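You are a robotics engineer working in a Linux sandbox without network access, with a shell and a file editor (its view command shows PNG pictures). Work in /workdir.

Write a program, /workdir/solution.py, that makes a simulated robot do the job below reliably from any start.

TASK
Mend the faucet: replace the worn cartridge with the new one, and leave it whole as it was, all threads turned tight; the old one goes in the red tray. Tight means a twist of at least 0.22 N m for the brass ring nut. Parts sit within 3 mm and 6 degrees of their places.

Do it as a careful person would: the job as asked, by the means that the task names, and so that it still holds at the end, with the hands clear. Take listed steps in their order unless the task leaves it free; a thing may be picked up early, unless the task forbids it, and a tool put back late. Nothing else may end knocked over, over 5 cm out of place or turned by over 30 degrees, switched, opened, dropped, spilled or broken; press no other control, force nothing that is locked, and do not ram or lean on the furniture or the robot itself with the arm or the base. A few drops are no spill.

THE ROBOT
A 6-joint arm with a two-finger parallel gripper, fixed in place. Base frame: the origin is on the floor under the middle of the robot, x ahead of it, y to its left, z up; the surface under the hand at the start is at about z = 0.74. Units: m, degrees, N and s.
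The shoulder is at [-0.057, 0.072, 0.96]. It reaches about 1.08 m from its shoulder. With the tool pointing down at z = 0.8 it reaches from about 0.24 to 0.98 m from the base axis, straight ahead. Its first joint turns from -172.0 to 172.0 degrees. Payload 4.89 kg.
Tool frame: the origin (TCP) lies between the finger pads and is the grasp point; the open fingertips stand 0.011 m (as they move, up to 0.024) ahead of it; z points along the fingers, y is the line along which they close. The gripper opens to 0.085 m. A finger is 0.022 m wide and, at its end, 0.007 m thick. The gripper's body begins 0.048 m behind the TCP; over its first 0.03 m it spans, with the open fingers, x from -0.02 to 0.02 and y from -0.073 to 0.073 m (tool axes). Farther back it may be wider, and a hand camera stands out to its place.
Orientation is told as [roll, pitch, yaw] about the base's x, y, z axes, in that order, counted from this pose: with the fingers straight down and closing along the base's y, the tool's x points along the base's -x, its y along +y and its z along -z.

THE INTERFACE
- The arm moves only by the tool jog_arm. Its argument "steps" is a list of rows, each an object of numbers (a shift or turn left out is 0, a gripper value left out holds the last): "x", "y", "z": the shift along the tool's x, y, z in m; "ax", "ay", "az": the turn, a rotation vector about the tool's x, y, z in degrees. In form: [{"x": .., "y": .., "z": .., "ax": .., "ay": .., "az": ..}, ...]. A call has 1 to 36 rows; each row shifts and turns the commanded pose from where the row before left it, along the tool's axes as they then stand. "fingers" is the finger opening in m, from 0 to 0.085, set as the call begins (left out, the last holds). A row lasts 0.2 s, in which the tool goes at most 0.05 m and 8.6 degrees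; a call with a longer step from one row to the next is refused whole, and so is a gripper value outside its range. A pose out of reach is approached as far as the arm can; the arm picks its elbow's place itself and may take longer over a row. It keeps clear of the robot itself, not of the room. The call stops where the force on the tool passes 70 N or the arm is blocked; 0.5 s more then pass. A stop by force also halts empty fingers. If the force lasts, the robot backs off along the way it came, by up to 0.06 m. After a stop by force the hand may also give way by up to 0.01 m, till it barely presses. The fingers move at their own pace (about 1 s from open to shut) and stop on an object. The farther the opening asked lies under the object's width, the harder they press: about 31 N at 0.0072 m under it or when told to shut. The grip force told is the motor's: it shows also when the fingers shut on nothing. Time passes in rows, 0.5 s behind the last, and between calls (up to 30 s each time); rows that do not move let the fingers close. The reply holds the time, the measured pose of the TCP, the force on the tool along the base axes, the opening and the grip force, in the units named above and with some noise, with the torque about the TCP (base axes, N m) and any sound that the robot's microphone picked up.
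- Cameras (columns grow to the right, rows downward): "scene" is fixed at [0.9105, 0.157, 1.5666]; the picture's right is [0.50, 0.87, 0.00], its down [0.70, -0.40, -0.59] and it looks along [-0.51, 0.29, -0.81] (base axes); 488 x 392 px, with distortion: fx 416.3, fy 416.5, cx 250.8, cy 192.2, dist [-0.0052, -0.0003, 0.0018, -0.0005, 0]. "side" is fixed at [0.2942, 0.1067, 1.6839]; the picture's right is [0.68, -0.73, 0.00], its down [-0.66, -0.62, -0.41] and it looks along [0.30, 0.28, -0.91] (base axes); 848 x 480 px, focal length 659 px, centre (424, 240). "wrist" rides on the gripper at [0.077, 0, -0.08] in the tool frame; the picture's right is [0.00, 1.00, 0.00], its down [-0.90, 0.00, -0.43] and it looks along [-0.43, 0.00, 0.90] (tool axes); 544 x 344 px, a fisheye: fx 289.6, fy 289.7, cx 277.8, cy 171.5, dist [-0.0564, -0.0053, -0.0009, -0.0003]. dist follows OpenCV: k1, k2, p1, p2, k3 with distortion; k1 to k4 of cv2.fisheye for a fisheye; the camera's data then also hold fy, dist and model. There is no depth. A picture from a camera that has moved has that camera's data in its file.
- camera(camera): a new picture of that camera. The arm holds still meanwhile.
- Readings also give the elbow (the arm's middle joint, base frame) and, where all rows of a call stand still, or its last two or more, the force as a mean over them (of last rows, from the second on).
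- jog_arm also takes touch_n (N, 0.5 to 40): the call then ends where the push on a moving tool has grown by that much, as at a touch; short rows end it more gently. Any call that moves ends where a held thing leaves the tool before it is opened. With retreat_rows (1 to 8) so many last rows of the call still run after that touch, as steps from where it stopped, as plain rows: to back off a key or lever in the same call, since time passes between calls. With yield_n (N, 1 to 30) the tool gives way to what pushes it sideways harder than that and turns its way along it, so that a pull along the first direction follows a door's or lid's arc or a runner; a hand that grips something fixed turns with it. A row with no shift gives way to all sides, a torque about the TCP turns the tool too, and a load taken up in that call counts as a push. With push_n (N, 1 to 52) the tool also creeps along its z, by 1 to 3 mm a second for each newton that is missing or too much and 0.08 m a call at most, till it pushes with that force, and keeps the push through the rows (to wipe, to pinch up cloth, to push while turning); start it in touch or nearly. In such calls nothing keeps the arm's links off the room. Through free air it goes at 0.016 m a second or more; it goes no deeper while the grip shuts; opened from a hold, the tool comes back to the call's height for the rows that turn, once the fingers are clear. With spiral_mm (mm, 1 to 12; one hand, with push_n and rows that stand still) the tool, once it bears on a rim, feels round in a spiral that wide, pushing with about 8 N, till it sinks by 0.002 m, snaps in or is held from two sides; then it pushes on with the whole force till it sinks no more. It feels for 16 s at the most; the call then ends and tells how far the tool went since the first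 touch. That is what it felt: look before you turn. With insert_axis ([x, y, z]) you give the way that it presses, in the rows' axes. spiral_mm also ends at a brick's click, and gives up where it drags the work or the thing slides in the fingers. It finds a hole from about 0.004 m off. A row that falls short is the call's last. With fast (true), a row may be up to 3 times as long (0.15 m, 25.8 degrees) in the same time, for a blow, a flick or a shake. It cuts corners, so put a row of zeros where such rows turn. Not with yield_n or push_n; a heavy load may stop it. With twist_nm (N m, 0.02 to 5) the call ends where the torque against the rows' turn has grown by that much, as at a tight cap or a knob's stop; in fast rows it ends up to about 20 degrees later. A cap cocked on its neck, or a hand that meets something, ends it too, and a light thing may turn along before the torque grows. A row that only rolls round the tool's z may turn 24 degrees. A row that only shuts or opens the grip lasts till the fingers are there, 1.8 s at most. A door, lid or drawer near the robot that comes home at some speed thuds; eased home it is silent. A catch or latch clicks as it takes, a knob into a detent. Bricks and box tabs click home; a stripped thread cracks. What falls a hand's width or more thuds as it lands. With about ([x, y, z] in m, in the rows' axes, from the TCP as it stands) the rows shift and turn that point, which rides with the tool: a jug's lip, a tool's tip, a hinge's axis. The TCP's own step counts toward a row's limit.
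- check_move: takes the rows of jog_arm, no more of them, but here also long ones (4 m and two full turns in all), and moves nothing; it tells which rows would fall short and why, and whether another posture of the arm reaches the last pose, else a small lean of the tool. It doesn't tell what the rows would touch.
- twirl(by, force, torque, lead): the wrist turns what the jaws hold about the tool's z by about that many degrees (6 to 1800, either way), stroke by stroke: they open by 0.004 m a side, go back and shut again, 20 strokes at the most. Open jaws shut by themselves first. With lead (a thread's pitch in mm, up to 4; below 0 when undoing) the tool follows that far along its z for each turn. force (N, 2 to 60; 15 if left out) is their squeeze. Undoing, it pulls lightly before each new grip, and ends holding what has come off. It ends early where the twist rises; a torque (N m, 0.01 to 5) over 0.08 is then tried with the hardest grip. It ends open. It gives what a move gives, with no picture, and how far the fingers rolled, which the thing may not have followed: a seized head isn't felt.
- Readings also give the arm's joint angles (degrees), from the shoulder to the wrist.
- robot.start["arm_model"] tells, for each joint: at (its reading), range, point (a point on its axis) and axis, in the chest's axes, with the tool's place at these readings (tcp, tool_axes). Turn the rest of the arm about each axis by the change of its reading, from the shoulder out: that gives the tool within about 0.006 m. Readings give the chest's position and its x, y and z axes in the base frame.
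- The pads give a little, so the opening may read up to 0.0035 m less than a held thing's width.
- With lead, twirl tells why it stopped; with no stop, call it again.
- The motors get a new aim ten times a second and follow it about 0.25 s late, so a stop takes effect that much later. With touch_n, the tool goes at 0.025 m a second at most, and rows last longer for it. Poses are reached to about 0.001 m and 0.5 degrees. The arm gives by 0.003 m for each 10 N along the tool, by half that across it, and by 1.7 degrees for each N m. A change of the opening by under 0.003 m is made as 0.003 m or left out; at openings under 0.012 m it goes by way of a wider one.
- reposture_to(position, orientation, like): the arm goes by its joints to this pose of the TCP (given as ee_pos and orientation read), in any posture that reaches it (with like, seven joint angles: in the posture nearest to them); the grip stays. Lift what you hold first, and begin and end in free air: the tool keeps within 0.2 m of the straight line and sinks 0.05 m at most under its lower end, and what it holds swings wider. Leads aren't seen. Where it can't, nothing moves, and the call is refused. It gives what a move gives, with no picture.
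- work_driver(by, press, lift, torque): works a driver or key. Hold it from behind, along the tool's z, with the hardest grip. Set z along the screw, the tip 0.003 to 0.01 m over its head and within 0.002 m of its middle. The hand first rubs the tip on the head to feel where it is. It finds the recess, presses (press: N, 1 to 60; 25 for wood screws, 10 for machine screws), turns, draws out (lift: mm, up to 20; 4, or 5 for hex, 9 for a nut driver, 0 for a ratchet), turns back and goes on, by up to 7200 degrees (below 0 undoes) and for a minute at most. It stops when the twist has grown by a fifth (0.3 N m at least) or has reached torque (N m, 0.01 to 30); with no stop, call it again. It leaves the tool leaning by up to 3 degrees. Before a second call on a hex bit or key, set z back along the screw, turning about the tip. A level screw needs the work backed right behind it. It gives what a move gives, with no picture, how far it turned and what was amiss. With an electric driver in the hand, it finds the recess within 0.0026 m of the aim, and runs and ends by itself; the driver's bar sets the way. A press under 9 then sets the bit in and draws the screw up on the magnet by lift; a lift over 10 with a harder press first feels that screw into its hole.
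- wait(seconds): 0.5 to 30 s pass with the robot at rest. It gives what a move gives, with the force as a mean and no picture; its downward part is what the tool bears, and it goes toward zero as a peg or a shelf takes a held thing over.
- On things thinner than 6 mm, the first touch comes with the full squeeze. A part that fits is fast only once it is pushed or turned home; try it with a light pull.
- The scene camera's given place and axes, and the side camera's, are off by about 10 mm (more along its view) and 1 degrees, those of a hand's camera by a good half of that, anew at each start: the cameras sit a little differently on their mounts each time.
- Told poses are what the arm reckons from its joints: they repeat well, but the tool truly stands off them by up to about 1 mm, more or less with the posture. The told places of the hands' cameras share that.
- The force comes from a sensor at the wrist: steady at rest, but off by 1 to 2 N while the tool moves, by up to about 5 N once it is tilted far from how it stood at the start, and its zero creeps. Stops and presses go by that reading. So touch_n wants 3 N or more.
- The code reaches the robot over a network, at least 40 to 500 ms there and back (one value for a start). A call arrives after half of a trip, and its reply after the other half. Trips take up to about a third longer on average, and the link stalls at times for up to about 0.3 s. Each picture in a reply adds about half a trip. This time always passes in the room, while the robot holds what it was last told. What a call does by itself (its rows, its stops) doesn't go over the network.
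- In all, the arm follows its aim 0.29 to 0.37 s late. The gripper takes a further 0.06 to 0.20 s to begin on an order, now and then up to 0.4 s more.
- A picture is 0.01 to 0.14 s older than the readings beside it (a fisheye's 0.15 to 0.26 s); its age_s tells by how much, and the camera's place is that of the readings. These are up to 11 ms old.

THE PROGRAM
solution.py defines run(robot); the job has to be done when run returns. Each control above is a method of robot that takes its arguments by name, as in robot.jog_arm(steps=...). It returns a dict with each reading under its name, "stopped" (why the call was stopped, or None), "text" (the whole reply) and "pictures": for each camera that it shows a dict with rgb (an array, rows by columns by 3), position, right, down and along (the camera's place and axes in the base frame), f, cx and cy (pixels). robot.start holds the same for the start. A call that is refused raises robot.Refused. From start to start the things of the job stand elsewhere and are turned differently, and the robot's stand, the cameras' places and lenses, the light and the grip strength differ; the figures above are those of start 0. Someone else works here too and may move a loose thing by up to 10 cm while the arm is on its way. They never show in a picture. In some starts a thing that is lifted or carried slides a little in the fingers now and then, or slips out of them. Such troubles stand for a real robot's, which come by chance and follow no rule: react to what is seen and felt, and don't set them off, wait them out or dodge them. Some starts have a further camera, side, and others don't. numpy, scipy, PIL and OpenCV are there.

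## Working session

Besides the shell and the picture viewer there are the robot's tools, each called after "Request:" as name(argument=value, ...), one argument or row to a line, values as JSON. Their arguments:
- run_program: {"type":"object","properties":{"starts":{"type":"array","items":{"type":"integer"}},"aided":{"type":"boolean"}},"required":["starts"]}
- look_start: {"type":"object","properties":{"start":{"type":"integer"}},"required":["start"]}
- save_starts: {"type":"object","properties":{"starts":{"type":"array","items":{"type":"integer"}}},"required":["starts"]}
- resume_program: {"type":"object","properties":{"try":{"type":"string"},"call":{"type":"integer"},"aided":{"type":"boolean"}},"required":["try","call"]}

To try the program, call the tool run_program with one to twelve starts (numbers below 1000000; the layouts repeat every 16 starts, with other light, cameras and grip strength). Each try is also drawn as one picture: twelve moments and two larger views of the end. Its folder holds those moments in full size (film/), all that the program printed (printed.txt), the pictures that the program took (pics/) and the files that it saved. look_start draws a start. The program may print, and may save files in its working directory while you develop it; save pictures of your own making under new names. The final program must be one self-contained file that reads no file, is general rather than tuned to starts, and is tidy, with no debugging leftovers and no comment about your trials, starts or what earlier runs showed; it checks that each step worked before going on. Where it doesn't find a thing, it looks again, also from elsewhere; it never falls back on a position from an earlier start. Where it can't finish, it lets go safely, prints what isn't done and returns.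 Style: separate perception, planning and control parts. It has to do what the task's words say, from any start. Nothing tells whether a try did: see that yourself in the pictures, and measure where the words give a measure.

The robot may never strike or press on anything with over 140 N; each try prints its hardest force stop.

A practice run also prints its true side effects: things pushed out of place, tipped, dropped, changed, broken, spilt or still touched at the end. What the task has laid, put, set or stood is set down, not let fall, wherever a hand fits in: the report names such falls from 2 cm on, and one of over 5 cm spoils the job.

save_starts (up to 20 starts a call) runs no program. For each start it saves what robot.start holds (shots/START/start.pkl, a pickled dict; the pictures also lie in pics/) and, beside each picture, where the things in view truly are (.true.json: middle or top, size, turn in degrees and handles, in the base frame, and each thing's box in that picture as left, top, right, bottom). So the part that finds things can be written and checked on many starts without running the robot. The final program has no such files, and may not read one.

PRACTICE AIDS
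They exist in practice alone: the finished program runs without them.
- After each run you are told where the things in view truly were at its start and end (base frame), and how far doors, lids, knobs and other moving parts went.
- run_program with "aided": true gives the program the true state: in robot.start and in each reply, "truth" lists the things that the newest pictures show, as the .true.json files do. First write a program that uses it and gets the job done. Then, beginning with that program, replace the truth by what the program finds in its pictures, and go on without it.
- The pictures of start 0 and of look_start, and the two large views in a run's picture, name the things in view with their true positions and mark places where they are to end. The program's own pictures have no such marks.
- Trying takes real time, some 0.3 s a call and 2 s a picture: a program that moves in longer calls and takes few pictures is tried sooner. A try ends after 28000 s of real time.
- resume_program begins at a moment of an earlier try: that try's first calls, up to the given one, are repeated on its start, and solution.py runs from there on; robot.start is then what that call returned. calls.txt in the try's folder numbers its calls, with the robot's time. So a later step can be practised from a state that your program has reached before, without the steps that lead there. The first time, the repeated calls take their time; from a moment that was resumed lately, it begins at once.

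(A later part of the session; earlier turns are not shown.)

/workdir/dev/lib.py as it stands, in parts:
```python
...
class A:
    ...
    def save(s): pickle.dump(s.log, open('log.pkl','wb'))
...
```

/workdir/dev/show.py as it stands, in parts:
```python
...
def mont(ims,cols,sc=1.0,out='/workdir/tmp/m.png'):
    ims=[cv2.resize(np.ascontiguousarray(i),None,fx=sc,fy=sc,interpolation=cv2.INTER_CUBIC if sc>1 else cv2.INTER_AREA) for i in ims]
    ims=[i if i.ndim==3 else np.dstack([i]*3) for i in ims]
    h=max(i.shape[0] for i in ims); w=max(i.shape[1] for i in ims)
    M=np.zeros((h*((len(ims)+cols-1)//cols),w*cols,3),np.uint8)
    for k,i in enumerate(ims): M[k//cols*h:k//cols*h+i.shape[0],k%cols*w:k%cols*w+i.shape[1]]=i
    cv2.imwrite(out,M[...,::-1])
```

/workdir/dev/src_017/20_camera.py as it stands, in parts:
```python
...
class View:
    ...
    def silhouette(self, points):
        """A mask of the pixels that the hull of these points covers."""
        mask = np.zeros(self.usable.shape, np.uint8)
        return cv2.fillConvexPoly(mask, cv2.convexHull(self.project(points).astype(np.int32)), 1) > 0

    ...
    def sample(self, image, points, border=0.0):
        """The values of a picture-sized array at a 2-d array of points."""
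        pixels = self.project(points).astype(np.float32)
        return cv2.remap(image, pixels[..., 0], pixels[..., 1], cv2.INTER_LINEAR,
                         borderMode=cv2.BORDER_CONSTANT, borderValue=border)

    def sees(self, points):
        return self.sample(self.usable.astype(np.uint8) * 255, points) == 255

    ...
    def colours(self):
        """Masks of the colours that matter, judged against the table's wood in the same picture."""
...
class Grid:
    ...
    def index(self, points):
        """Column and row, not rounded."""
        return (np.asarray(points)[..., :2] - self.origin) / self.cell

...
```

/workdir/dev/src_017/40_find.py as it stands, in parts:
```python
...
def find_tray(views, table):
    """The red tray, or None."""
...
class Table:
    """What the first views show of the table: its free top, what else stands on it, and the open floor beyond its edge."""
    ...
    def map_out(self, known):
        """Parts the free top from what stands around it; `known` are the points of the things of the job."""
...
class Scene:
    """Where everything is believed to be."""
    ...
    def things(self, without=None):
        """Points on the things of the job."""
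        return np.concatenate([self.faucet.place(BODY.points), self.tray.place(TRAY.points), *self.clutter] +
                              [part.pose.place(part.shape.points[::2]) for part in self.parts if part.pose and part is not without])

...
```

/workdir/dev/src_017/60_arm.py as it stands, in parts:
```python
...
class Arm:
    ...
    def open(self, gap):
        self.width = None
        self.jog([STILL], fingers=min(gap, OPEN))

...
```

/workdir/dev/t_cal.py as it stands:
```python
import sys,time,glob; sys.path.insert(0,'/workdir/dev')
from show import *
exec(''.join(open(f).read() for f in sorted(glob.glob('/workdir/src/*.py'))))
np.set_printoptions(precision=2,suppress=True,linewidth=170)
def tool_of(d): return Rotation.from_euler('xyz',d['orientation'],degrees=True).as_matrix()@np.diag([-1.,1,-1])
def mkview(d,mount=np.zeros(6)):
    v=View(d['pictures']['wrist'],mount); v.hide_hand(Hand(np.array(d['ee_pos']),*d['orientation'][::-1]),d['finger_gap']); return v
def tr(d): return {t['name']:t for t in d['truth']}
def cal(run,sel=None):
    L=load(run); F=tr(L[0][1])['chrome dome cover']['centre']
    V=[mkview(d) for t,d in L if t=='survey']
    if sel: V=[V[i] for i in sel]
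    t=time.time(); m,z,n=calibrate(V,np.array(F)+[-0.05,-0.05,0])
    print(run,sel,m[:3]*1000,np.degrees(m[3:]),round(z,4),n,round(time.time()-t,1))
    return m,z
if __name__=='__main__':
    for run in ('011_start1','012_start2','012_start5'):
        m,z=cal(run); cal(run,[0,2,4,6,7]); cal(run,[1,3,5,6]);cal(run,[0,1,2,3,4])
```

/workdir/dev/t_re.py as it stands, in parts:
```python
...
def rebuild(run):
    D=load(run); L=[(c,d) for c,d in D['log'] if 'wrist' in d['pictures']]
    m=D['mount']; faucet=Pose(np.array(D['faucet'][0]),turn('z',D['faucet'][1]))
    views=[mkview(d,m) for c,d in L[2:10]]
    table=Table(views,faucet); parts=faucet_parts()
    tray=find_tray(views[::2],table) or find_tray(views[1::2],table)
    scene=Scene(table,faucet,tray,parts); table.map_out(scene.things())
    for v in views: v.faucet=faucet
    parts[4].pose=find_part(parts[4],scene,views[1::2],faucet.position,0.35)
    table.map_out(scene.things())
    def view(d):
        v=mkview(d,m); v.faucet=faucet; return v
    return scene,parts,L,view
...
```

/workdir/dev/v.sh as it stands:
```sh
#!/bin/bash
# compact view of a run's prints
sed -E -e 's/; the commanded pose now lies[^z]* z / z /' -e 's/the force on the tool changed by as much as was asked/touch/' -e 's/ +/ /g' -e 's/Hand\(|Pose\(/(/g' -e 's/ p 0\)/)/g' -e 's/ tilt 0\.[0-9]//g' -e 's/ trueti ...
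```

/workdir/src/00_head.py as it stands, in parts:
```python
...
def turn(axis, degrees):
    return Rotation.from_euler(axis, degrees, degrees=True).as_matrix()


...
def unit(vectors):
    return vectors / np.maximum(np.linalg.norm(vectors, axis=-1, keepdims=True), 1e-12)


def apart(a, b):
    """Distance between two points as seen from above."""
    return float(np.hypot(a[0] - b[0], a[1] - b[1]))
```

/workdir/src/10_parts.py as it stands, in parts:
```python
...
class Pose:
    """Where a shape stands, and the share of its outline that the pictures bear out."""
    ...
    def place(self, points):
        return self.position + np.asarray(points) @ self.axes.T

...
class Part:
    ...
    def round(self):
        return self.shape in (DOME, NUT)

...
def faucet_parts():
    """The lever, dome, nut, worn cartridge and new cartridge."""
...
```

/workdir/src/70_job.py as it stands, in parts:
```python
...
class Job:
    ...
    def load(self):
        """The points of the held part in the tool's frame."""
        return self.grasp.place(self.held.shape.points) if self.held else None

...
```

View /workdir/tmp/m.png

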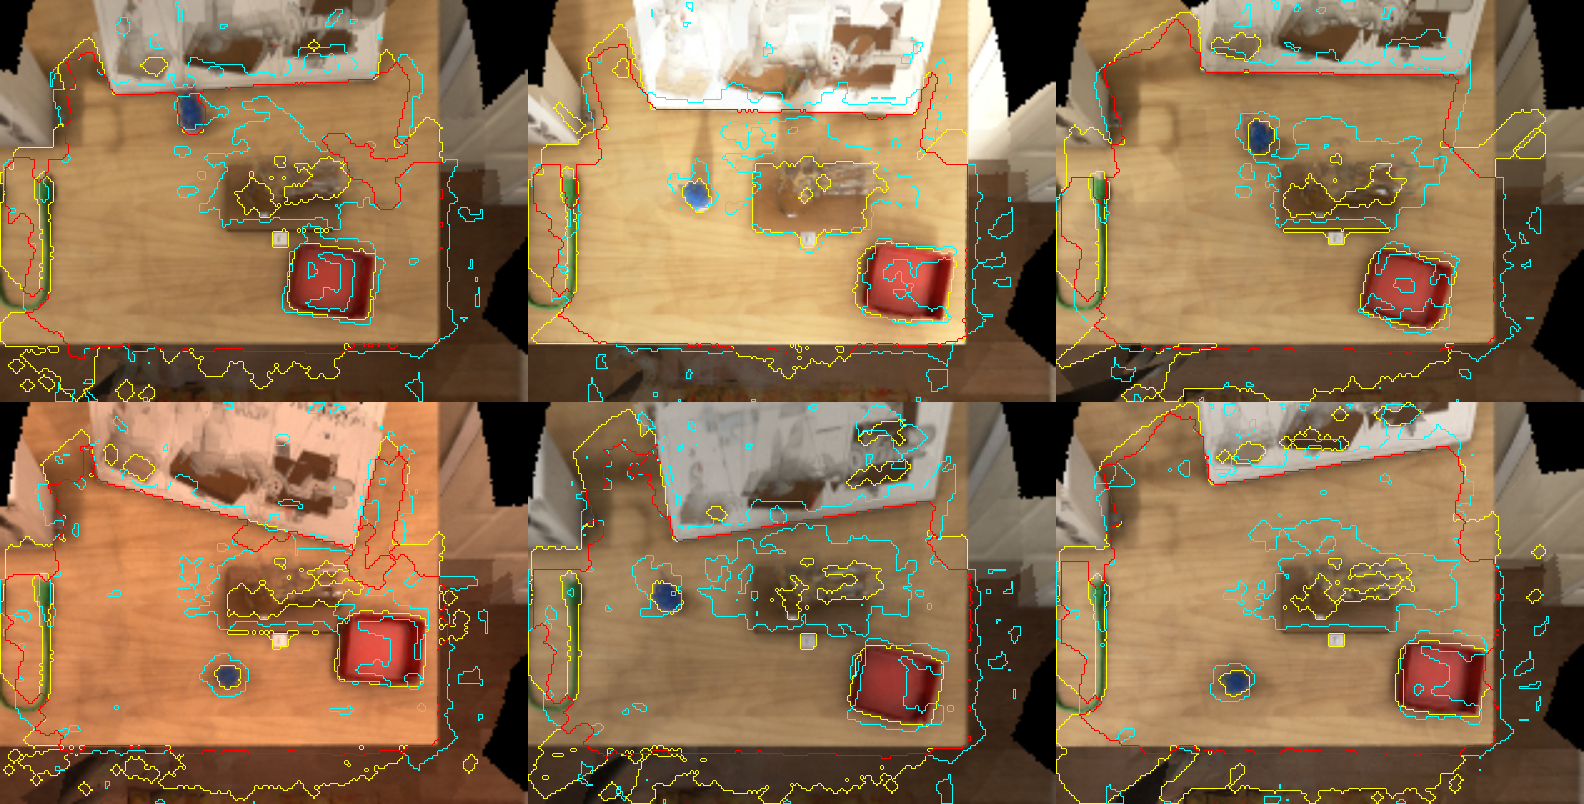

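```bash
cd /workdir && for s in 1 2; do echo == $s; dev/v.sh 018_start$s 200 | grep -A24 "DROP worn" | grep -v -E "find_part|recover|reach|> discard" | head -20; done
```

```text
== 1
 356 DROP worn cartridge [ 0.0001 -0.0005 0.1946]
 357 * jog_arm heard: thud z 0.9353 gap 0.0213 Tz 0.01
 359 ! discard Mishap a part slipped out of the fingers
 367 TRUE moved worn cartridge [0.637 0.629 0.838] -> [0.507 0.422 0.756] yaw 32.0 tilt 90
 367 TRUE moved red tray [0.73 0.482 0.754] -> [0.734 0.475 0.744] yaw 0.0 tilt None
 373 - turn_cartridge ([0.6354 0.629 0.798 ] yaw 27.4 tilt 3.0 sc 0.31) => ([0.6354 0.6291 0.798 ] yaw 27.3 tilt 3.0 sc 0.33) 
 373 - inspect worn cartridge => True ([0.6354 0.6291 0.798 ] yaw 27.3 tilt 3.0 sc 0.33) TOPPLED true centre [0.507, 0.422, 0.756] yaw 32.0 tilt 90 z [0.731, 0.782] mine [0.6369 0.626 0.8366] cpu 6
 373 - choose_grip worn cartridge None failed 0 => ([0.6373 0.6254 0.8769] yaw 27.3) gap 0.029 
 391 ! discard Mishap the fingers did not close on the part
 403 - turn_cartridge ([0.6381 0.6288 0.804 ] yaw 1.7 tilt 4.8 sc 0.32) => ([0.638 0.6287 0.8039] yaw 2.0 tilt 4.8 sc 0.32) 
 403 - inspect worn cartridge => True ([0.638 0.6287 0.8039] yaw 2.0 tilt 4.8 sc 0.32) TOPPLED true centre [0.507, 0.422, 0.756] yaw 32.0 tilt 90 z [0.731, 0.782] mine [0.6355 0.6254 0.8424] cpu 6
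 403 - choose_grip worn cartridge None failed 1 => ([0.6327 0.6248 0.8826] yaw 2.0) gap 0.029 
 421 ! discard Mishap the fingers did not close on the part
== 2
 431 DROP worn cartridge [ 0.1445 -0.1377 0.1834]
 434 * jog_arm heard: thud z 0.9149 gap 0.0211 Tz 0.0
 436 ! discard Mishap a part slipped out of the fingers
 444 TRUE moved worn cartridge [0.732 0.391 0.885] -> [0.75 0.434 0.777] yaw -13.0 tilt 65
 448 - inspect worn cartridge => False ([0.7304 0.3929 0.7453] yaw -0.3 sc 0.00) TOPPLED true centre [0.75, 0.434, 0.777] yaw -13.0 tilt 65 z [0.738, 0.815] mine [0.7304 0.3915 0.784 ] cpu 4
 472 - inspect worn cartridge => False ([0.7371 0.402 0.76 ] yaw 47.3 tilt 68.8 sc 0.24) TOPPLED true centre [0.75, 0.434, 0.777] yaw -13.0 tilt 65 z [0.738, 0.815] mine [0.7517 0.435 0.7742] cpu 4
 504 - inspect worn cartridge => False ([0.7359 0.402 0.7634] yaw 44.5 tilt 72.3 sc 0.25) TOPPLED true centre [0.75, 0.434, 0.777] yaw -13.0 tilt 65 z [0.738, 0.815] mine [0.7516 0.4354 0.7753] cpu 4
 538 - turn_cartridge ([0.583 0.531 0.8042] yaw 28.8 tilt 1.9 sc 0.27) => ([0.5831 0.5312 0.8041] yaw 28.1 tilt 1.9 sc 0.28) 
 538 - inspect worn cartridge => True ([0.5831 0.5312 0.8041] yaw 28.1 tilt 1.9 sc 0.28) TOPPLED true centre [0.75, 0.434, 0.777] yaw -13.0 tilt 65 z [0.738, 0.815] mine [0.5846 0.5289 0.8428] cpu 6
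 538 - choose_grip worn cartridge None failed 0 => ([0.5848 0.5291 0.8831] yaw 28.1) gap 0.029 
 557 ! discard Mishap the fingers did not close on the part
```

```bash
cd /workdir && echo == 12; dev/v.sh 018_start12 170 | grep -A26 "DROP lever" | grep -v -E "recover|reach|> discard" | head -22;  dev/v.sh 018_start12 190 | grep -A20 "DROP worn" | grep -v -E "find_part|recover|> discard"; echo == 3; dev/v.sh 018_start3 170 | grep -E "DROP|TRUE moved|choose_grip|parking|Mishap" | tail -22
```

```text
== 12
 102 DROP lever [ 0.0007 -0.0004 0.1818]
 106 ! take_off Mishap a part slipped out of the fingers
 111 > take_off lever [call 40]
 119 - find_part lever [0.6193 0.4798 0.7583] 0.03 => ([0.628 0.5216 0.7833] yaw 9.0 tilt 112.3 sc 0.13) cpu 5
 119 - find_part lever [0.6193 0.4798 0.7583] 0.1 => ([0.7199 0.4594 0.7788] yaw 165.1 tilt 94.4 sc 0.14) cpu 24
 119 - inspect lever => False ([0.6193 0.4798 0.7413] yaw -0.1 sc 0.00) TOPPLED true centre [0.714, 0.48, 0.85] yaw -1.0 tilt 79 z [0.798, 0.902] mine [0.649 0.4798 0.758
 156 - find_part lever [0.6193 0.4798 0.7583] 0.14 => ([0.6818 0.4804 0.8604] yaw -22.7 tilt 1.6 sc 0.27) cpu 44
 193 - find_part lever [0.6823 0.4804 0.8774] 0.03 => ([0.6802 0.48 0.8584] yaw -21.3 tilt 1.8 sc 0.25) 
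 193 - find_part lever [0.6823 0.4804 0.8774] 0.1 => ([0.6802 0.48 0.8584] yaw -21.3 tilt 1.8 sc 0.25) cpu 25
 193 - inspect lever => True ([0.6802 0.48 0.8584] yaw -21.3 tilt 1.8 sc 0.25) TOPPLED true centre [0.714, 0.48, 0.85] yaw -1.0 tilt 79 z [0.798, 0.902] mine [0.7083 0.46
 226 - find_part lever [0.6806 0.4803 0.8754] 0.03 => ([0.6888 0.4769 0.8786] yaw -28.1 tilt 1.1 sc 0.21) 
 226 - find_part lever [0.6806 0.4803 0.8754] 0.1 => ([0.6888 0.4769 0.8786] yaw -28.1 tilt 1.1 sc 0.21) cpu 24
 226 - inspect lever => False ([0.6802 0.48 0.8584] yaw -21.3 tilt 1.8 sc 0.25) TOPPLED true centre [0.714, 0.48, 0.85] yaw -1.0 tilt 79 z [0.798, 0.902] mine [0.7083 0.4
 261 - find_part lever [0.6806 0.4803 0.8754] 0.14 => ([0.6799 0.4787 0.862 ] yaw 2.8 tilt 1.4 sc 0.28) cpu 42
 297 - find_part lever [0.68 0.4783 0.879 ] 0.03 => ([0.6855 0.4781 0.8632] yaw -23.9 tilt 1.1 sc 0.21) 
 297 - find_part lever [0.68 0.4783 0.879 ] 0.1 => ([0.6855 0.4781 0.8632] yaw -23.9 tilt 1.1 sc 0.21) cpu 25
 297 - inspect lever => False ([0.6799 0.4787 0.862 ] yaw 2.8 tilt 1.4 sc 0.28) TOPPLED true centre [0.714, 0.48, 0.85] yaw -1.0 tilt 79 z [0.798, 0.902] mine [0.7096 0.4
 339 - find_part lever [0.6806 0.4803 0.8754] 0.14 => ([0.6946 0.4808 0.8557] yaw 0.5 tilt 3.3 sc 0.24) cpu 41
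 378 - find_part lever [0.6955 0.4804 0.8726] 0.03 => ([0.6811 0.4811 0.8575] yaw -21.0 tilt 1.8 sc 0.25) 
 378 - find_part lever [0.6955 0.4804 0.8726] 0.1 => ([0.6811 0.4811 0.8575] yaw -21.0 tilt 1.8 sc 0.25) cpu 25
 378 - inspect lever => False ([0.6946 0.4808 0.8557] yaw 0.5 tilt 3.3 sc 0.24) TOPPLED true centre [0.714, 0.48, 0.85] yaw -1.0 tilt 79 z [0.798, 0.902] mine [0.7251 0.4
 412 - find_part lever [0.6366 0.4305 0.7413] 0.35 => ([0.503 0.6843 0.7709] yaw 1.6 tilt 126.4 sc 0.27) cpu 84
 845 DROP worn cartridge [ 0.0003 -0.0003 0.2389]
 849 ! discard Mishap a part slipped out of the fingers
 856 TRUE moved new cartridge [0.591 0.563 0.779] -> [0.55 0.626 0.759] yaw 42.0 tilt 90
 856 TRUE moved worn cartridge [0.687 0.479 0.838] -> [0.586 0.511 0.757] yaw 63.0 tilt 90
 862 - inspect worn cartridge => False ([0.732 0.4248 0.7413] yaw 0.2 sc 0.00) TOPPLED true centre [0.586, 0.511, 0.757] yaw 63.0 tilt 90 z [0.735, 0.779] mine [0.732 0.4234 0.78 ] cpu 6
 895 - inspect worn cartridge => True ([0.5507 0.5274 0.756 ] yaw 17.0 tilt 88.1 sc 0.34) TOPPLED true centre [0.586, 0.511, 0.757] yaw 63.0 tilt 90 z [0.735, 0.779] mine [0.5851 0.5097 0.75
 895 - choose_grip worn cartridge None failed 0 => ([0.5676 0.5186 0.7693] yaw 169.8 p 15) gap 0.044 cpu 5
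 916 - lower ([0.5676 0.5186 0.7693] yaw 169.8 p 15) 0.005 => True at [0.567 0.5186 0.7796] F 1.3 
 916 ! reach Mishap something is in the way of the worn cartridge
 916 ! discard Mishap something is in the way of the worn cartridge
 930 - inspect worn cartridge => True ([0.5508 0.5275 0.7564] yaw 19.1 tilt 88.3 sc 0.35) TOPPLED true centre [0.586, 0.511, 0.757] yaw 63.0 tilt 90 z [0.735, 0.779] mine [0.5851 0.5097 0.75
 930 - choose_grip worn cartridge None failed 1 => ([0.5647 0.5192 0.7696] yaw 169.7 p 30) gap 0.044 cpu 5
== 3
 639 - choose_grip dome -0.1821 failed 0 => ([0.4569 0.5294 0.7662] yaw 35.5) gap 0.073 
 658 DROP dome [-0.1294 -0.0003 0.1119]
 662 ! put_on Mishap a part slipped out of the fingers
 673 - choose_grip dome -0.1821 failed 0 => ([0.4594 0.531 0.7663] yaw 35.5) gap 0.073 
 711 TRUE moved chrome dome cover [0.459 0.531 0.755] -> [0.587 0.53 0.841] yaw 6.0 tilt 0
 722 - choose_grip lever -0.1821 failed 0 => ([0.3025 0.5171 0.775 ] yaw 91.6 p -30) gap 0.059 
 743 - parking_place lever ([-0.0011 -0.0002 0.01 ] yaw 92.2 tilt 29.2 sc 0.00) 0.0408 91.5 => ([0.4266 0.5299 0.765 ] yaw -55.2 p 66) 
 840 - choose_grip lever -0.1821 failed 0 => ([0.4188 0.5436 0.7736] yaw -57.1 p -30) gap 0.059 
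 859 - parking_place lever ([-0.0022 -0. 0.0125] yaw 89.6 tilt 100.7 sc 0.00) 0.0399 -57.1 => ([0.4166 0.5299 0.7582] yaw -55.2 p 66) 
 887 TRUE moved chrome lever [0.432 0.561 0.869] -> [0.441 0.576 0.758] yaw 70.0 tilt 0
 890 - choose_grip lever -0.1821 failed 0 => ([0.4305 0.548 0.7664] yaw 70.5) gap 0.060 
 927 DROP lever [-0.1566 0.0177 0.1593]
 930 ! put_on Mishap a part slipped out of the fingers
 937 TRUE moved chrome lever [0.441 0.576 0.758] -> [0.415 0.448 0.753] yaw -103.0 tilt 175
 940 - choose_grip lever -0.1821 failed 0 => ([0.416 0.4792 0.7749] yaw -11.5 p -30) gap 0.059 
 976 - parking_place lever ([-0.0008 0.0004 0.0102] yaw -92.4 tilt 32.3 sc 0.00) 0.0408 -11.2 => ([0.4266 0.5299 0.7646] yaw -55.2 p 66) 
 1010 - choose_grip lever -0.1821 failed 0 => ([0.4143 0.5443 0.7687] yaw -51.6 p -30) gap 0.059 
 1029 - parking_place lever ([-0.0019 -0. 0.0127] yaw -86.6 tilt 119.7 sc 0.00) 0.0399 -51.5 => ([0.4266 0.5299 0.7599] yaw -55.2 p 60) 
 1057 TRUE moved chrome lever [0.395 0.524 0.875] -> [0.387 0.519 0.758] yaw -171.0 tilt 0
 1061 - choose_grip lever -0.1821 failed 0 => ([0.4163 0.524 0.7663] yaw 9.3) gap 0.060 
 1104 TRUE moved chrome lever [0.387 0.519 0.758] -> [0.617 0.53 0.88 ] yaw -1.0 tilt 0
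 DROPS 3 LOST []
```

```bash
cd /workdir && dev/v.sh 018_start12 170 | grep -E "> (take_off|discard)" | head -8; dev/v.sh 018_start2 170 | grep -E "> (discard)" | head -3;  dev/v.sh 018_start3 170 | grep -E "> |TRUE" | head -8; python - <<'E'
import glob,os
from PIL import Image
def get(run,w):
    fs=sorted(glob.glob(f'/workdir/runs/{run}/pics/*_wrist.png')); ns=[int(os.path.basename(f).split('_')[0]) for f in fs]
    print(run,[n for n in ns if abs(n-w)<20])
    return Image.open(fs[min(range(len(ns)),key=lambda i:abs(ns[i]-w))])
ims=[get('018_start12',48),get('018_start12',54),get('018_start12',62)]
W,H=ims[0].size; c=3
m=Image.new('RGB',(W*c,H*((len(ims)+c-1)//c)))
for i,im in enumerate(ims): m.paste(im,((i%c)*W,(i//c)*H))
m.save('/workdir/tmp/m.png')
E
grep -h -E "inspect (new|worn|nut|dome)" runs/01[678]*/printed.txt | grep True | sed -E 's/.*inspect ([a-z]+).*Pose\(\[ *[0-9.]+ +[0-9.]+ +([0-9.]+) *\].* sc ([0-9.]+)\) (ERR|TOP).*/\1 \2 \3 \4/' | awk '$2>0.79 && $4=="ERR"{a[$1]=a[$1]" "$3} END{for(k in a) print k,a[k]}'
```

```text
 48 > take_off lever [call 23]
 111 > take_off lever [call 40]
 550 > take_off dome [call 97]
 585 > take_off dome [call 114]
 643 > take_off nut [call 137]
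 816 > discard worn cartridge [call 171]
 854 > discard worn cartridge [call 191]
 919 > discard worn cartridge [call 214]
 399 > discard worn cartridge [call 117]
 442 > discard worn cartridge [call 138]
 562 > discard worn cartridge [call 176]
 0 > survey [call 0]
 7 - find_faucet [0.6576 0.4338 0.74 ] 0.22 => ([0.5815 0.5292 0.7449] yaw -1.0 sc 0.39) cpu 10
 41 - calibrate 8 views [0.5315 0.4792 0.7449] => ([-0.0003 0.0031 -0.0032 0.0152 -0.0122 -0.011 ], 0.7395, 2992) cpu 6
 41 - find_faucet 4 views [0.5815 0.5292 0.7395] 0.05 => ([0.586 0.5297 0.7404] yaw -0.2 sc 0.48) 
 41 - find_tray 4 views => ([0.7631 0.4526 0.7403] yaw -5.9 sc 0.40) 
 41 - find_part new cartridge 4 views [0.5861 0.5298 0.7404] 0.35 => ([0.5305 0.4121 0.7402] yaw 0.4 sc 0.45) cpu 33
 41 > take_off lever [call 23]
 77 - inspect lever => True ([0.5866 0.5301 0.8609] yaw 0.3 sc 0.54) ERR [-0.4 0.1 -0.1] yaw 0.3 
018_start12 [32, 34, 37, 54, 58, 61, 63, 66]
018_start12 [37, 54, 58, 61, 63, 66, 68, 71, 73]
018_start12 [54, 58, 61, 63, 66, 68, 71, 73, 76, 78, 81]
new  0.58 0.55 0.49 0.56 0.56 0.53 0.54 0.50 0.56 0.50 0.54 0.60
nut  0.56 0.60 0.55 0.62 0.54 0.60 0.55 0.57 0.54 0.61 0.55 0.59 0.52 0.57 0.54 0.57 0.54 0.63 0.58 0.70 0.58 0.61 0.60 0.51 0.56 0.56 0.49 0.61 0.58 0.63 0.53 0.61 0.60
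worn  0.47 0.38 0.38 0.45 0.39 0.37 0.42 0.38 0.44 0.42 0.47 0.36 0.33 0.40 0.51
dome  0.48 0.48 0.46 0.47 0.45 0.44 0.50 0.46 0.45 0.42 0.45 0.45 0.50 0.50 0.48 0.48 0.51 0.40 0.51 0.50 0.53 0.52 0.45 0.48 0.46 0.44 0.42 0.43 0.48 0.47 0.51 0.54 0.53 0.53
```

View /workdir/tmp/m.png

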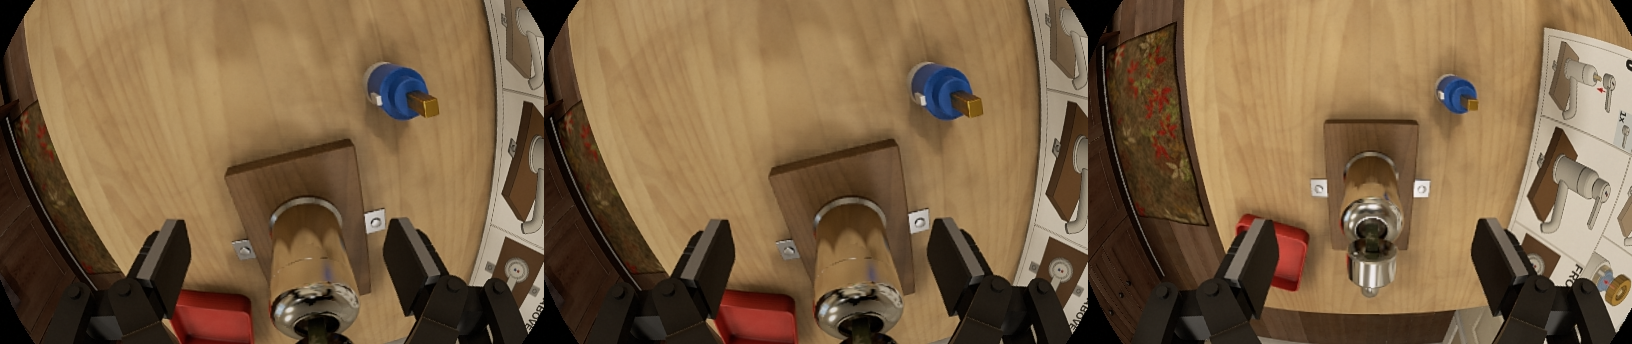

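```bash
cd /workdir && dev/v.sh 018_start12 260 | grep -B3 -E "stopped on its way" | grep -v -E "find_part|inspect" | head -8; dev/v.sh 018_start3 190 | grep -A12 "DROP lever" | grep -E "DROP|TRUE|inspect|heard" | head -6; python - <<'E'
import pickle
D=pickle.load(open('/workdir/runs/018_start3/log.pkl','rb')); last={}
for c,d in D['log']:
    for t in d.get('truth') or []:
        if 'green' in t['name']:
            k=(t['name'],); v=t.get('centre')
            if 'plug' not in t['name'] and last.get(k)!=v: print(c,d['t'],t['name'],v); last[k]=v
E
grep -n -E "choose_grip lever|> put_on lever" runs/018_start3/printed.txt | cut -c1-120 | head -4
```

```text
 1110 - choose_grip worn cartridge None failed 6 => ([0.5611 0.5225 0.7648] yaw 154.7 p 60) gap 0.044 cpu 5
 1124 * jog_arm the forearm leant on something, up to 68 N | hardest press of base, trunk or arm so far: 64 N | stopped in row 9: the arm was blocked (forearm on something outside) z 0.8766 gap 0.0853 Tz -0.23
 1124 ! reach Mishap the hand was stopped on its way
 1124 ! discard Mishap the hand was stopped on its way
--
 1137 - choose_grip worn cartridge None failed 7 => ([0.5604 0.52 0.7648] yaw 169.7 p 60) gap 0.044 cpu 4
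 1148 * jog_arm hardest press of base, trunk or arm so far: 64 N z 0.8621 gap 0.0853 Tz 0.04
 1152 * jog_arm the wrist leant on something, up to 73 N | hardest press of base, trunk or arm so far: 72 N | stopped in row 9: the arm was blocked (hand on something outside) z 0.8743 gap 0.0853 Tz -0.07
 93 DROP lever [-0.1798 0.0001 0.1832]
 94 * jog_arm heard: thud z 0.8621 gap 0.0519 Tz 0.03
 102 TRUE moved chrome lever [0.617 0.53 0.879] -> [0.271 0.522 0.753] yaw -178.0 tilt 175
 106 - inspect lever => True ([0.3016 0.5229 0.7661] yaw -178.7 tilt 173.5 sc 0.44) TOPPLED true centre [0.271, 0.522, 0.753] yaw -178.0 tilt 175 z [0.731, 0.776] mine [0.2703 0.523 0.7523] 
 132 - inspect dome => True ([0.5865 0.5299 0.8266] yaw -0.2 sc 0.48) ERR [-0.5 -0.1 0.6] yaw -0.2 
 927 DROP lever [-0.1566 0.0177 0.1593]
1 0.0 green tube [0.202, 0.435, 0.744]
43 102.3 green tube [0.183, 0.439, 0.744]
10:   77    - choose_grip lever None failed 0 => Hand([0.5866 0.5301 0.8869] yaw 0.3 p 0) gap 0.060   
116:  714  > put_on lever [call 271]
119:  722    - choose_grip lever -0.1821 failed 0 => Hand([0.3025 0.5171 0.775 ] yaw 91.6 p -30) gap 0.059   
127:  768  > put_on lever [call 296]
```

```bash
cd /workdir && ls runs/018_start12/film/ && python - <<'E'
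import pickle
from PIL import Image
D=pickle.load(open('/workdir/runs/018_start12/log.pkl','rb')); seen={}
for c,d in D['log']:
    for t in d.get('truth') or []:
        if t['name'] not in seen: seen[t['name']]=t
for n,t in seen.items():
    if 'tube' not in n and 'cartr' not in n and 'chrome' not in n: print(n,{k:v for k,v in t.items() if k not in('name','box')})
import glob
fs=sorted(glob.glob('runs/018_start12/film/*.png'))
ims=[Image.open('runs/018_start12/pics/000_scene.png').resize((732,588)),Image.open(fs[7]).convert('RGB')]
ims[1]=ims[1].resize((int(ims[1].width*588/ims[1].height),588))
m=Image.new('RGB',(sum(i.width for i in ims),588)); m.paste(ims[0],(0,0)); m.paste(ims[1],(732,0)); m.save('tmp/m.png')
E
```

```text
00_0s.png
01_30s.png
02_81s.png
03_119s.png
04_257s.png
05_408s.png
06_549s.png
07_737s.png
08_919s.png
09_1296s.png
10_1599s.png
11_1897s.png
red tray {'top': [0.816, 0.339, 0.744], 'size': [0.104, 0.094], 'yaw': -16.0}
faucet leaflet {'centre': [0.711, 0.776, 0.873], 'size': [0.42, 0.193, 0.265], 'yaw': -1.0, 'tilt': 0, 'foot_top_z': [0.74, 1.005]}
brass ring nut {'centre': [0.687, 0.48, 0.836], 'size': [0.046, 0.046, 0.016], 'yaw': 0.0, 'tilt': 0, 'foot_top_z': [0.828, 0.844]}
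```

View /workdir/tmp/m.png

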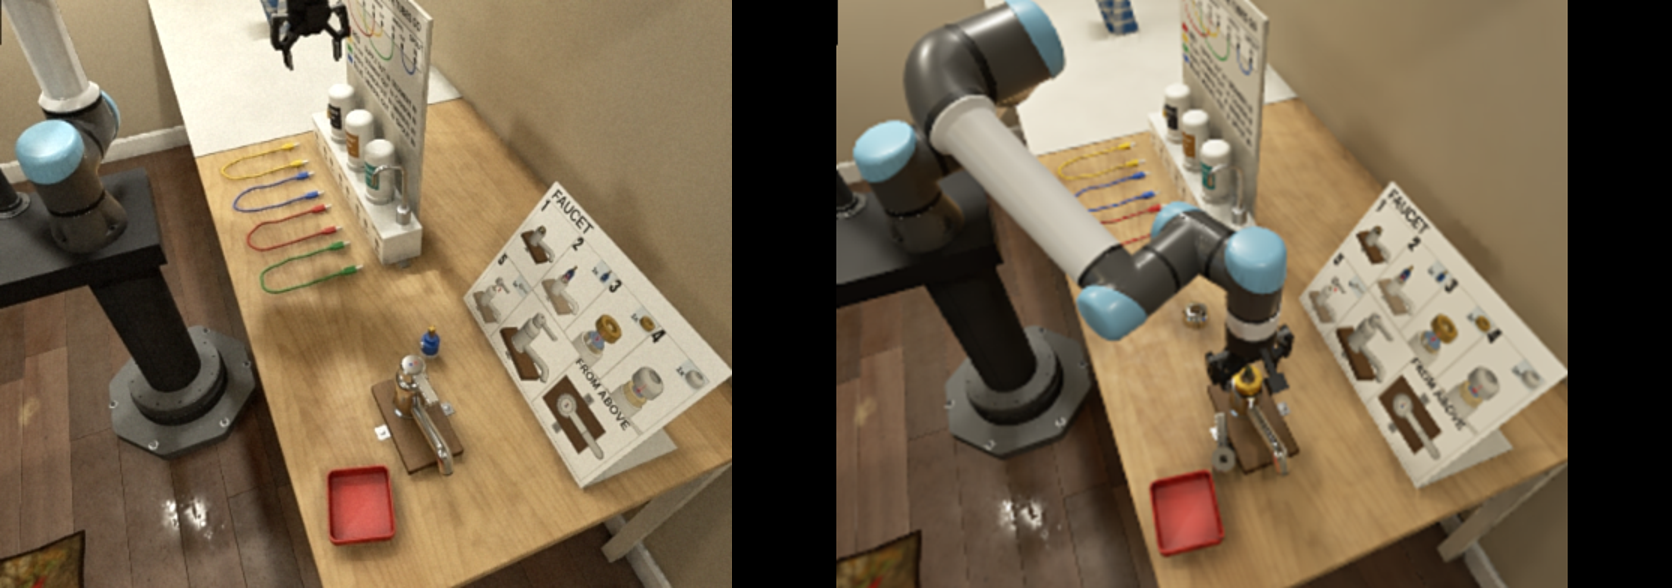

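```bash
cd /workdir/dev && cat > t_map3.py <<'E'
from t_re import *
ims=[]
for run in sys.argv[1:]:
    D=load(run); L=[(c,d) for c,d in D['log'] if 'wrist' in d['pictures']]
    m=D['mount']; faucet=Pose(np.array(D['faucet'][0]),turn('z',D['faucet'][1]))
    views=[mkview(d,m) for c,d in L[2:10]]
    T=Table(views,faucet); parts=faucet_parts()
    tray=find_tray(views[::2],T) or find_tray(views[1::2],T)
    scene=Scene(T,faucet,tray,parts); T.map_out(scene.things())
    rgb=np.array([np.where(v.sees(T.cells)[...,None],v.sample(v.rgb,T.cells),np.nan) for v in views]); im=np.nan_to_num(np.nanmedian(rgb,0)).astype(np.uint8)
    im=cv2.resize(im,None,fx=2,fy=2)
    for p in T.unknown:
        c,r=T.grid.index(p)*2; h=(p[2]-T.z)/0.28; cv2.circle(im,(int(c),int(r)),1,(255,int(255*(1-h)),255),-1)
    for mask,col in ((T.beyond,(0,255,0)),(T.top,(255,0,0))):
        cs,_=cv2.findContours(cv2.resize(mask.astype(np.uint8),None,fx=2,fy=2,interpolation=0),cv2.RETR_LIST,cv2.CHAIN_APPROX_NONE); cv2.drawContours(im,cs,-1,col,1)
    ims.append(im[::-1])
mont(ims,3)
E
python -W ignore t_map3.py 018_start15 018_start7 018_start12 018_start3 018_start1 018_start13
```

```text
(no output)
```

View /workdir/tmp/m.png

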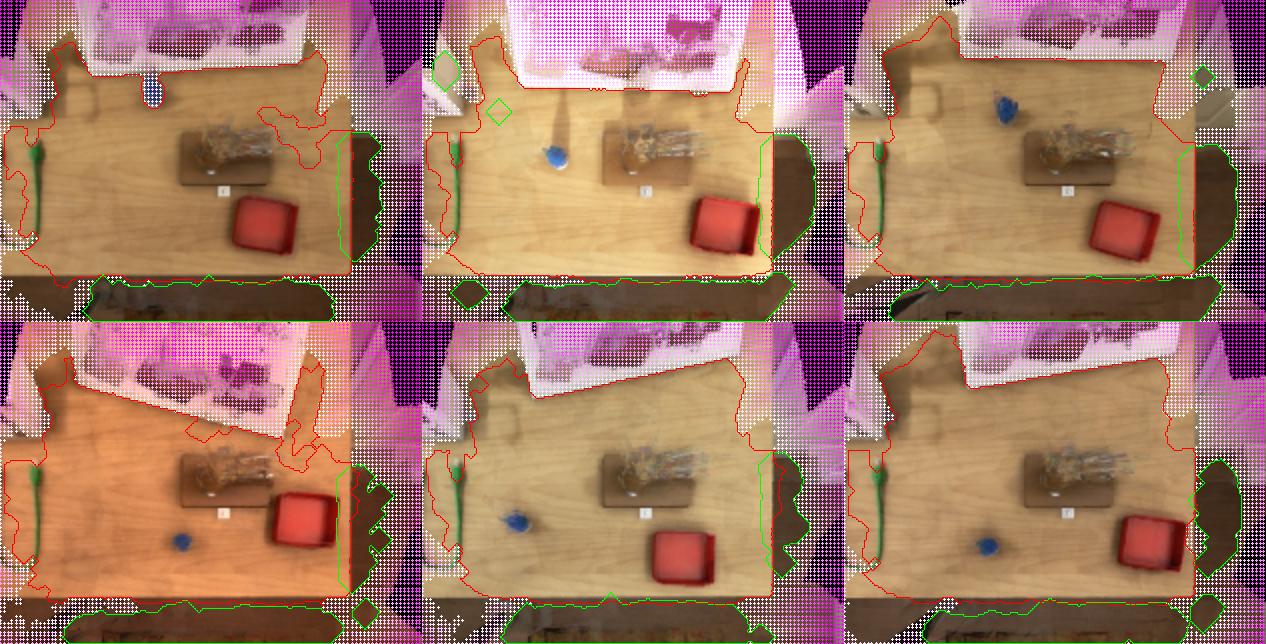

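```bash
cd /workdir/dev && cat > t_share.py <<'E'
from t_re import *
import re
def views_before(L,t,n):
    return [d for c,d in L if d['t']<=t+3.0][-n:]
for run in sys.argv[1:]:
    D=load(run); L=[(c,d) for c,d in D['log'] if 'wrist' in d['pictures']]; m=D['mount']; parts={p.name:p for p in faucet_parts()}
    seen=set()
    for line in open(f'/workdir/runs/{run}/printed.txt'):
        k=re.match(r'\s*(\d+)\s+- inspect (.*) => (\w+) Pose\(\[(.*?)\] yaw (\S+) tilt (\S+) sc (\S+)\) (ERR \[(.*?)\]|TOPPLED true centre \[(.*?)\].*mine \[(.*?)\])',line)
        if not k or k[3]=='False': continue
        part=parts[k[2]]; pos=np.array(k[4].split(),float)
        err=np.linalg.norm(np.array(k[9].split(),float)) if k[9] else 1000*apart(np.array(k[10].split(','),float),np.array(k[11].split(),float))
        if pos[2]>0.79 or err>6: continue
        V=[mkview(d,m) for d in views_before(L,float(k[1]),2)]
        if float(k[6])>6:
            c=np.array(k[11].split(),float) if k[11] else pos
            if part.name=='lever': c=pos
            pts=c+0.012*unit(np.random.default_rng(0).normal(size=(60,3)))
        else: pts=Pose(pos,turn('z',float(k[5]))).place(part.shape.points)
        sh=[]
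        for v in V:
            mk=v.silhouette(pts)&v.usable; sh.append(round(float(1-(v.colours['wood']|v.colours['red'])[mk].mean()),2) if mk.any() else None)
        print(part.name[:5],'fallen' if float(k[6])>6 else 'up',k[7],*sh,run)
E
python -W ignore t_share.py $(cd ../runs; ls -d 017_* 018_* 016_*) > ../tmp/a.txt; awk '{k=$1" "$2; a[k]=a[k]" "($4+$5)/2; s[k]=s[k]" "$3} END{for(k in a) print k": share"a[k]"\n   score"s[k]}' ../tmp/a.txt | python -c "
import sys
for l in sys.stdin:
    w=l.split(); v=sorted(float(x) for x in w if x[0].isdigit()); print(' '.join(x for x in w if not x[0].isdigit()),len(v),v[:5],v[len(v)//2],v[-1])"
```

```text
worn up: share 12 [0.4, 0.405, 0.415, 0.42, 0.425] 0.465 0.545
score 12 [0.35, 0.36, 0.38, 0.39, 0.4] 0.41 0.5
dome fallen: share 18 [0.145, 0.165, 0.205, 0.21, 0.21] 0.245 0.27
score 18 [0.45, 0.46, 0.46, 0.46, 0.47] 0.48 0.49
lever up: share 27 [0.32, 0.375, 0.395, 0.395, 0.415] 0.465 0.66
score 27 [0.29, 0.37, 0.4, 0.43, 0.43] 0.47 0.53
worn fallen: share 8 [0.405, 0.41, 0.415, 0.415, 0.43] 0.43 0.45
score 8 [0.34, 0.35, 0.35, 0.35, 0.35] 0.35 0.35
dome up: share 29 [0.42, 0.425, 0.485, 0.485, 0.505] 0.555 0.66
score 29 [0.42, 0.42, 0.42, 0.42, 0.44] 0.47 0.56
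new c: share 14 [0.68, 0.68, 0.695, 0.7, 0.7] 0.71 0.755Traceback (most recent call last):
  File "<string>", line 4, in <module>
    w=l.split(); v=sorted(float(x) for x in w if x[0].isdigit()); print(' '.join(x for x in w if not x[0].isdigit()),len(v),v[:5],v[len(v)//2],v[-1])
                                                                                                                                  ~^^^^^^^^^^^
IndexError: list index out of range
```

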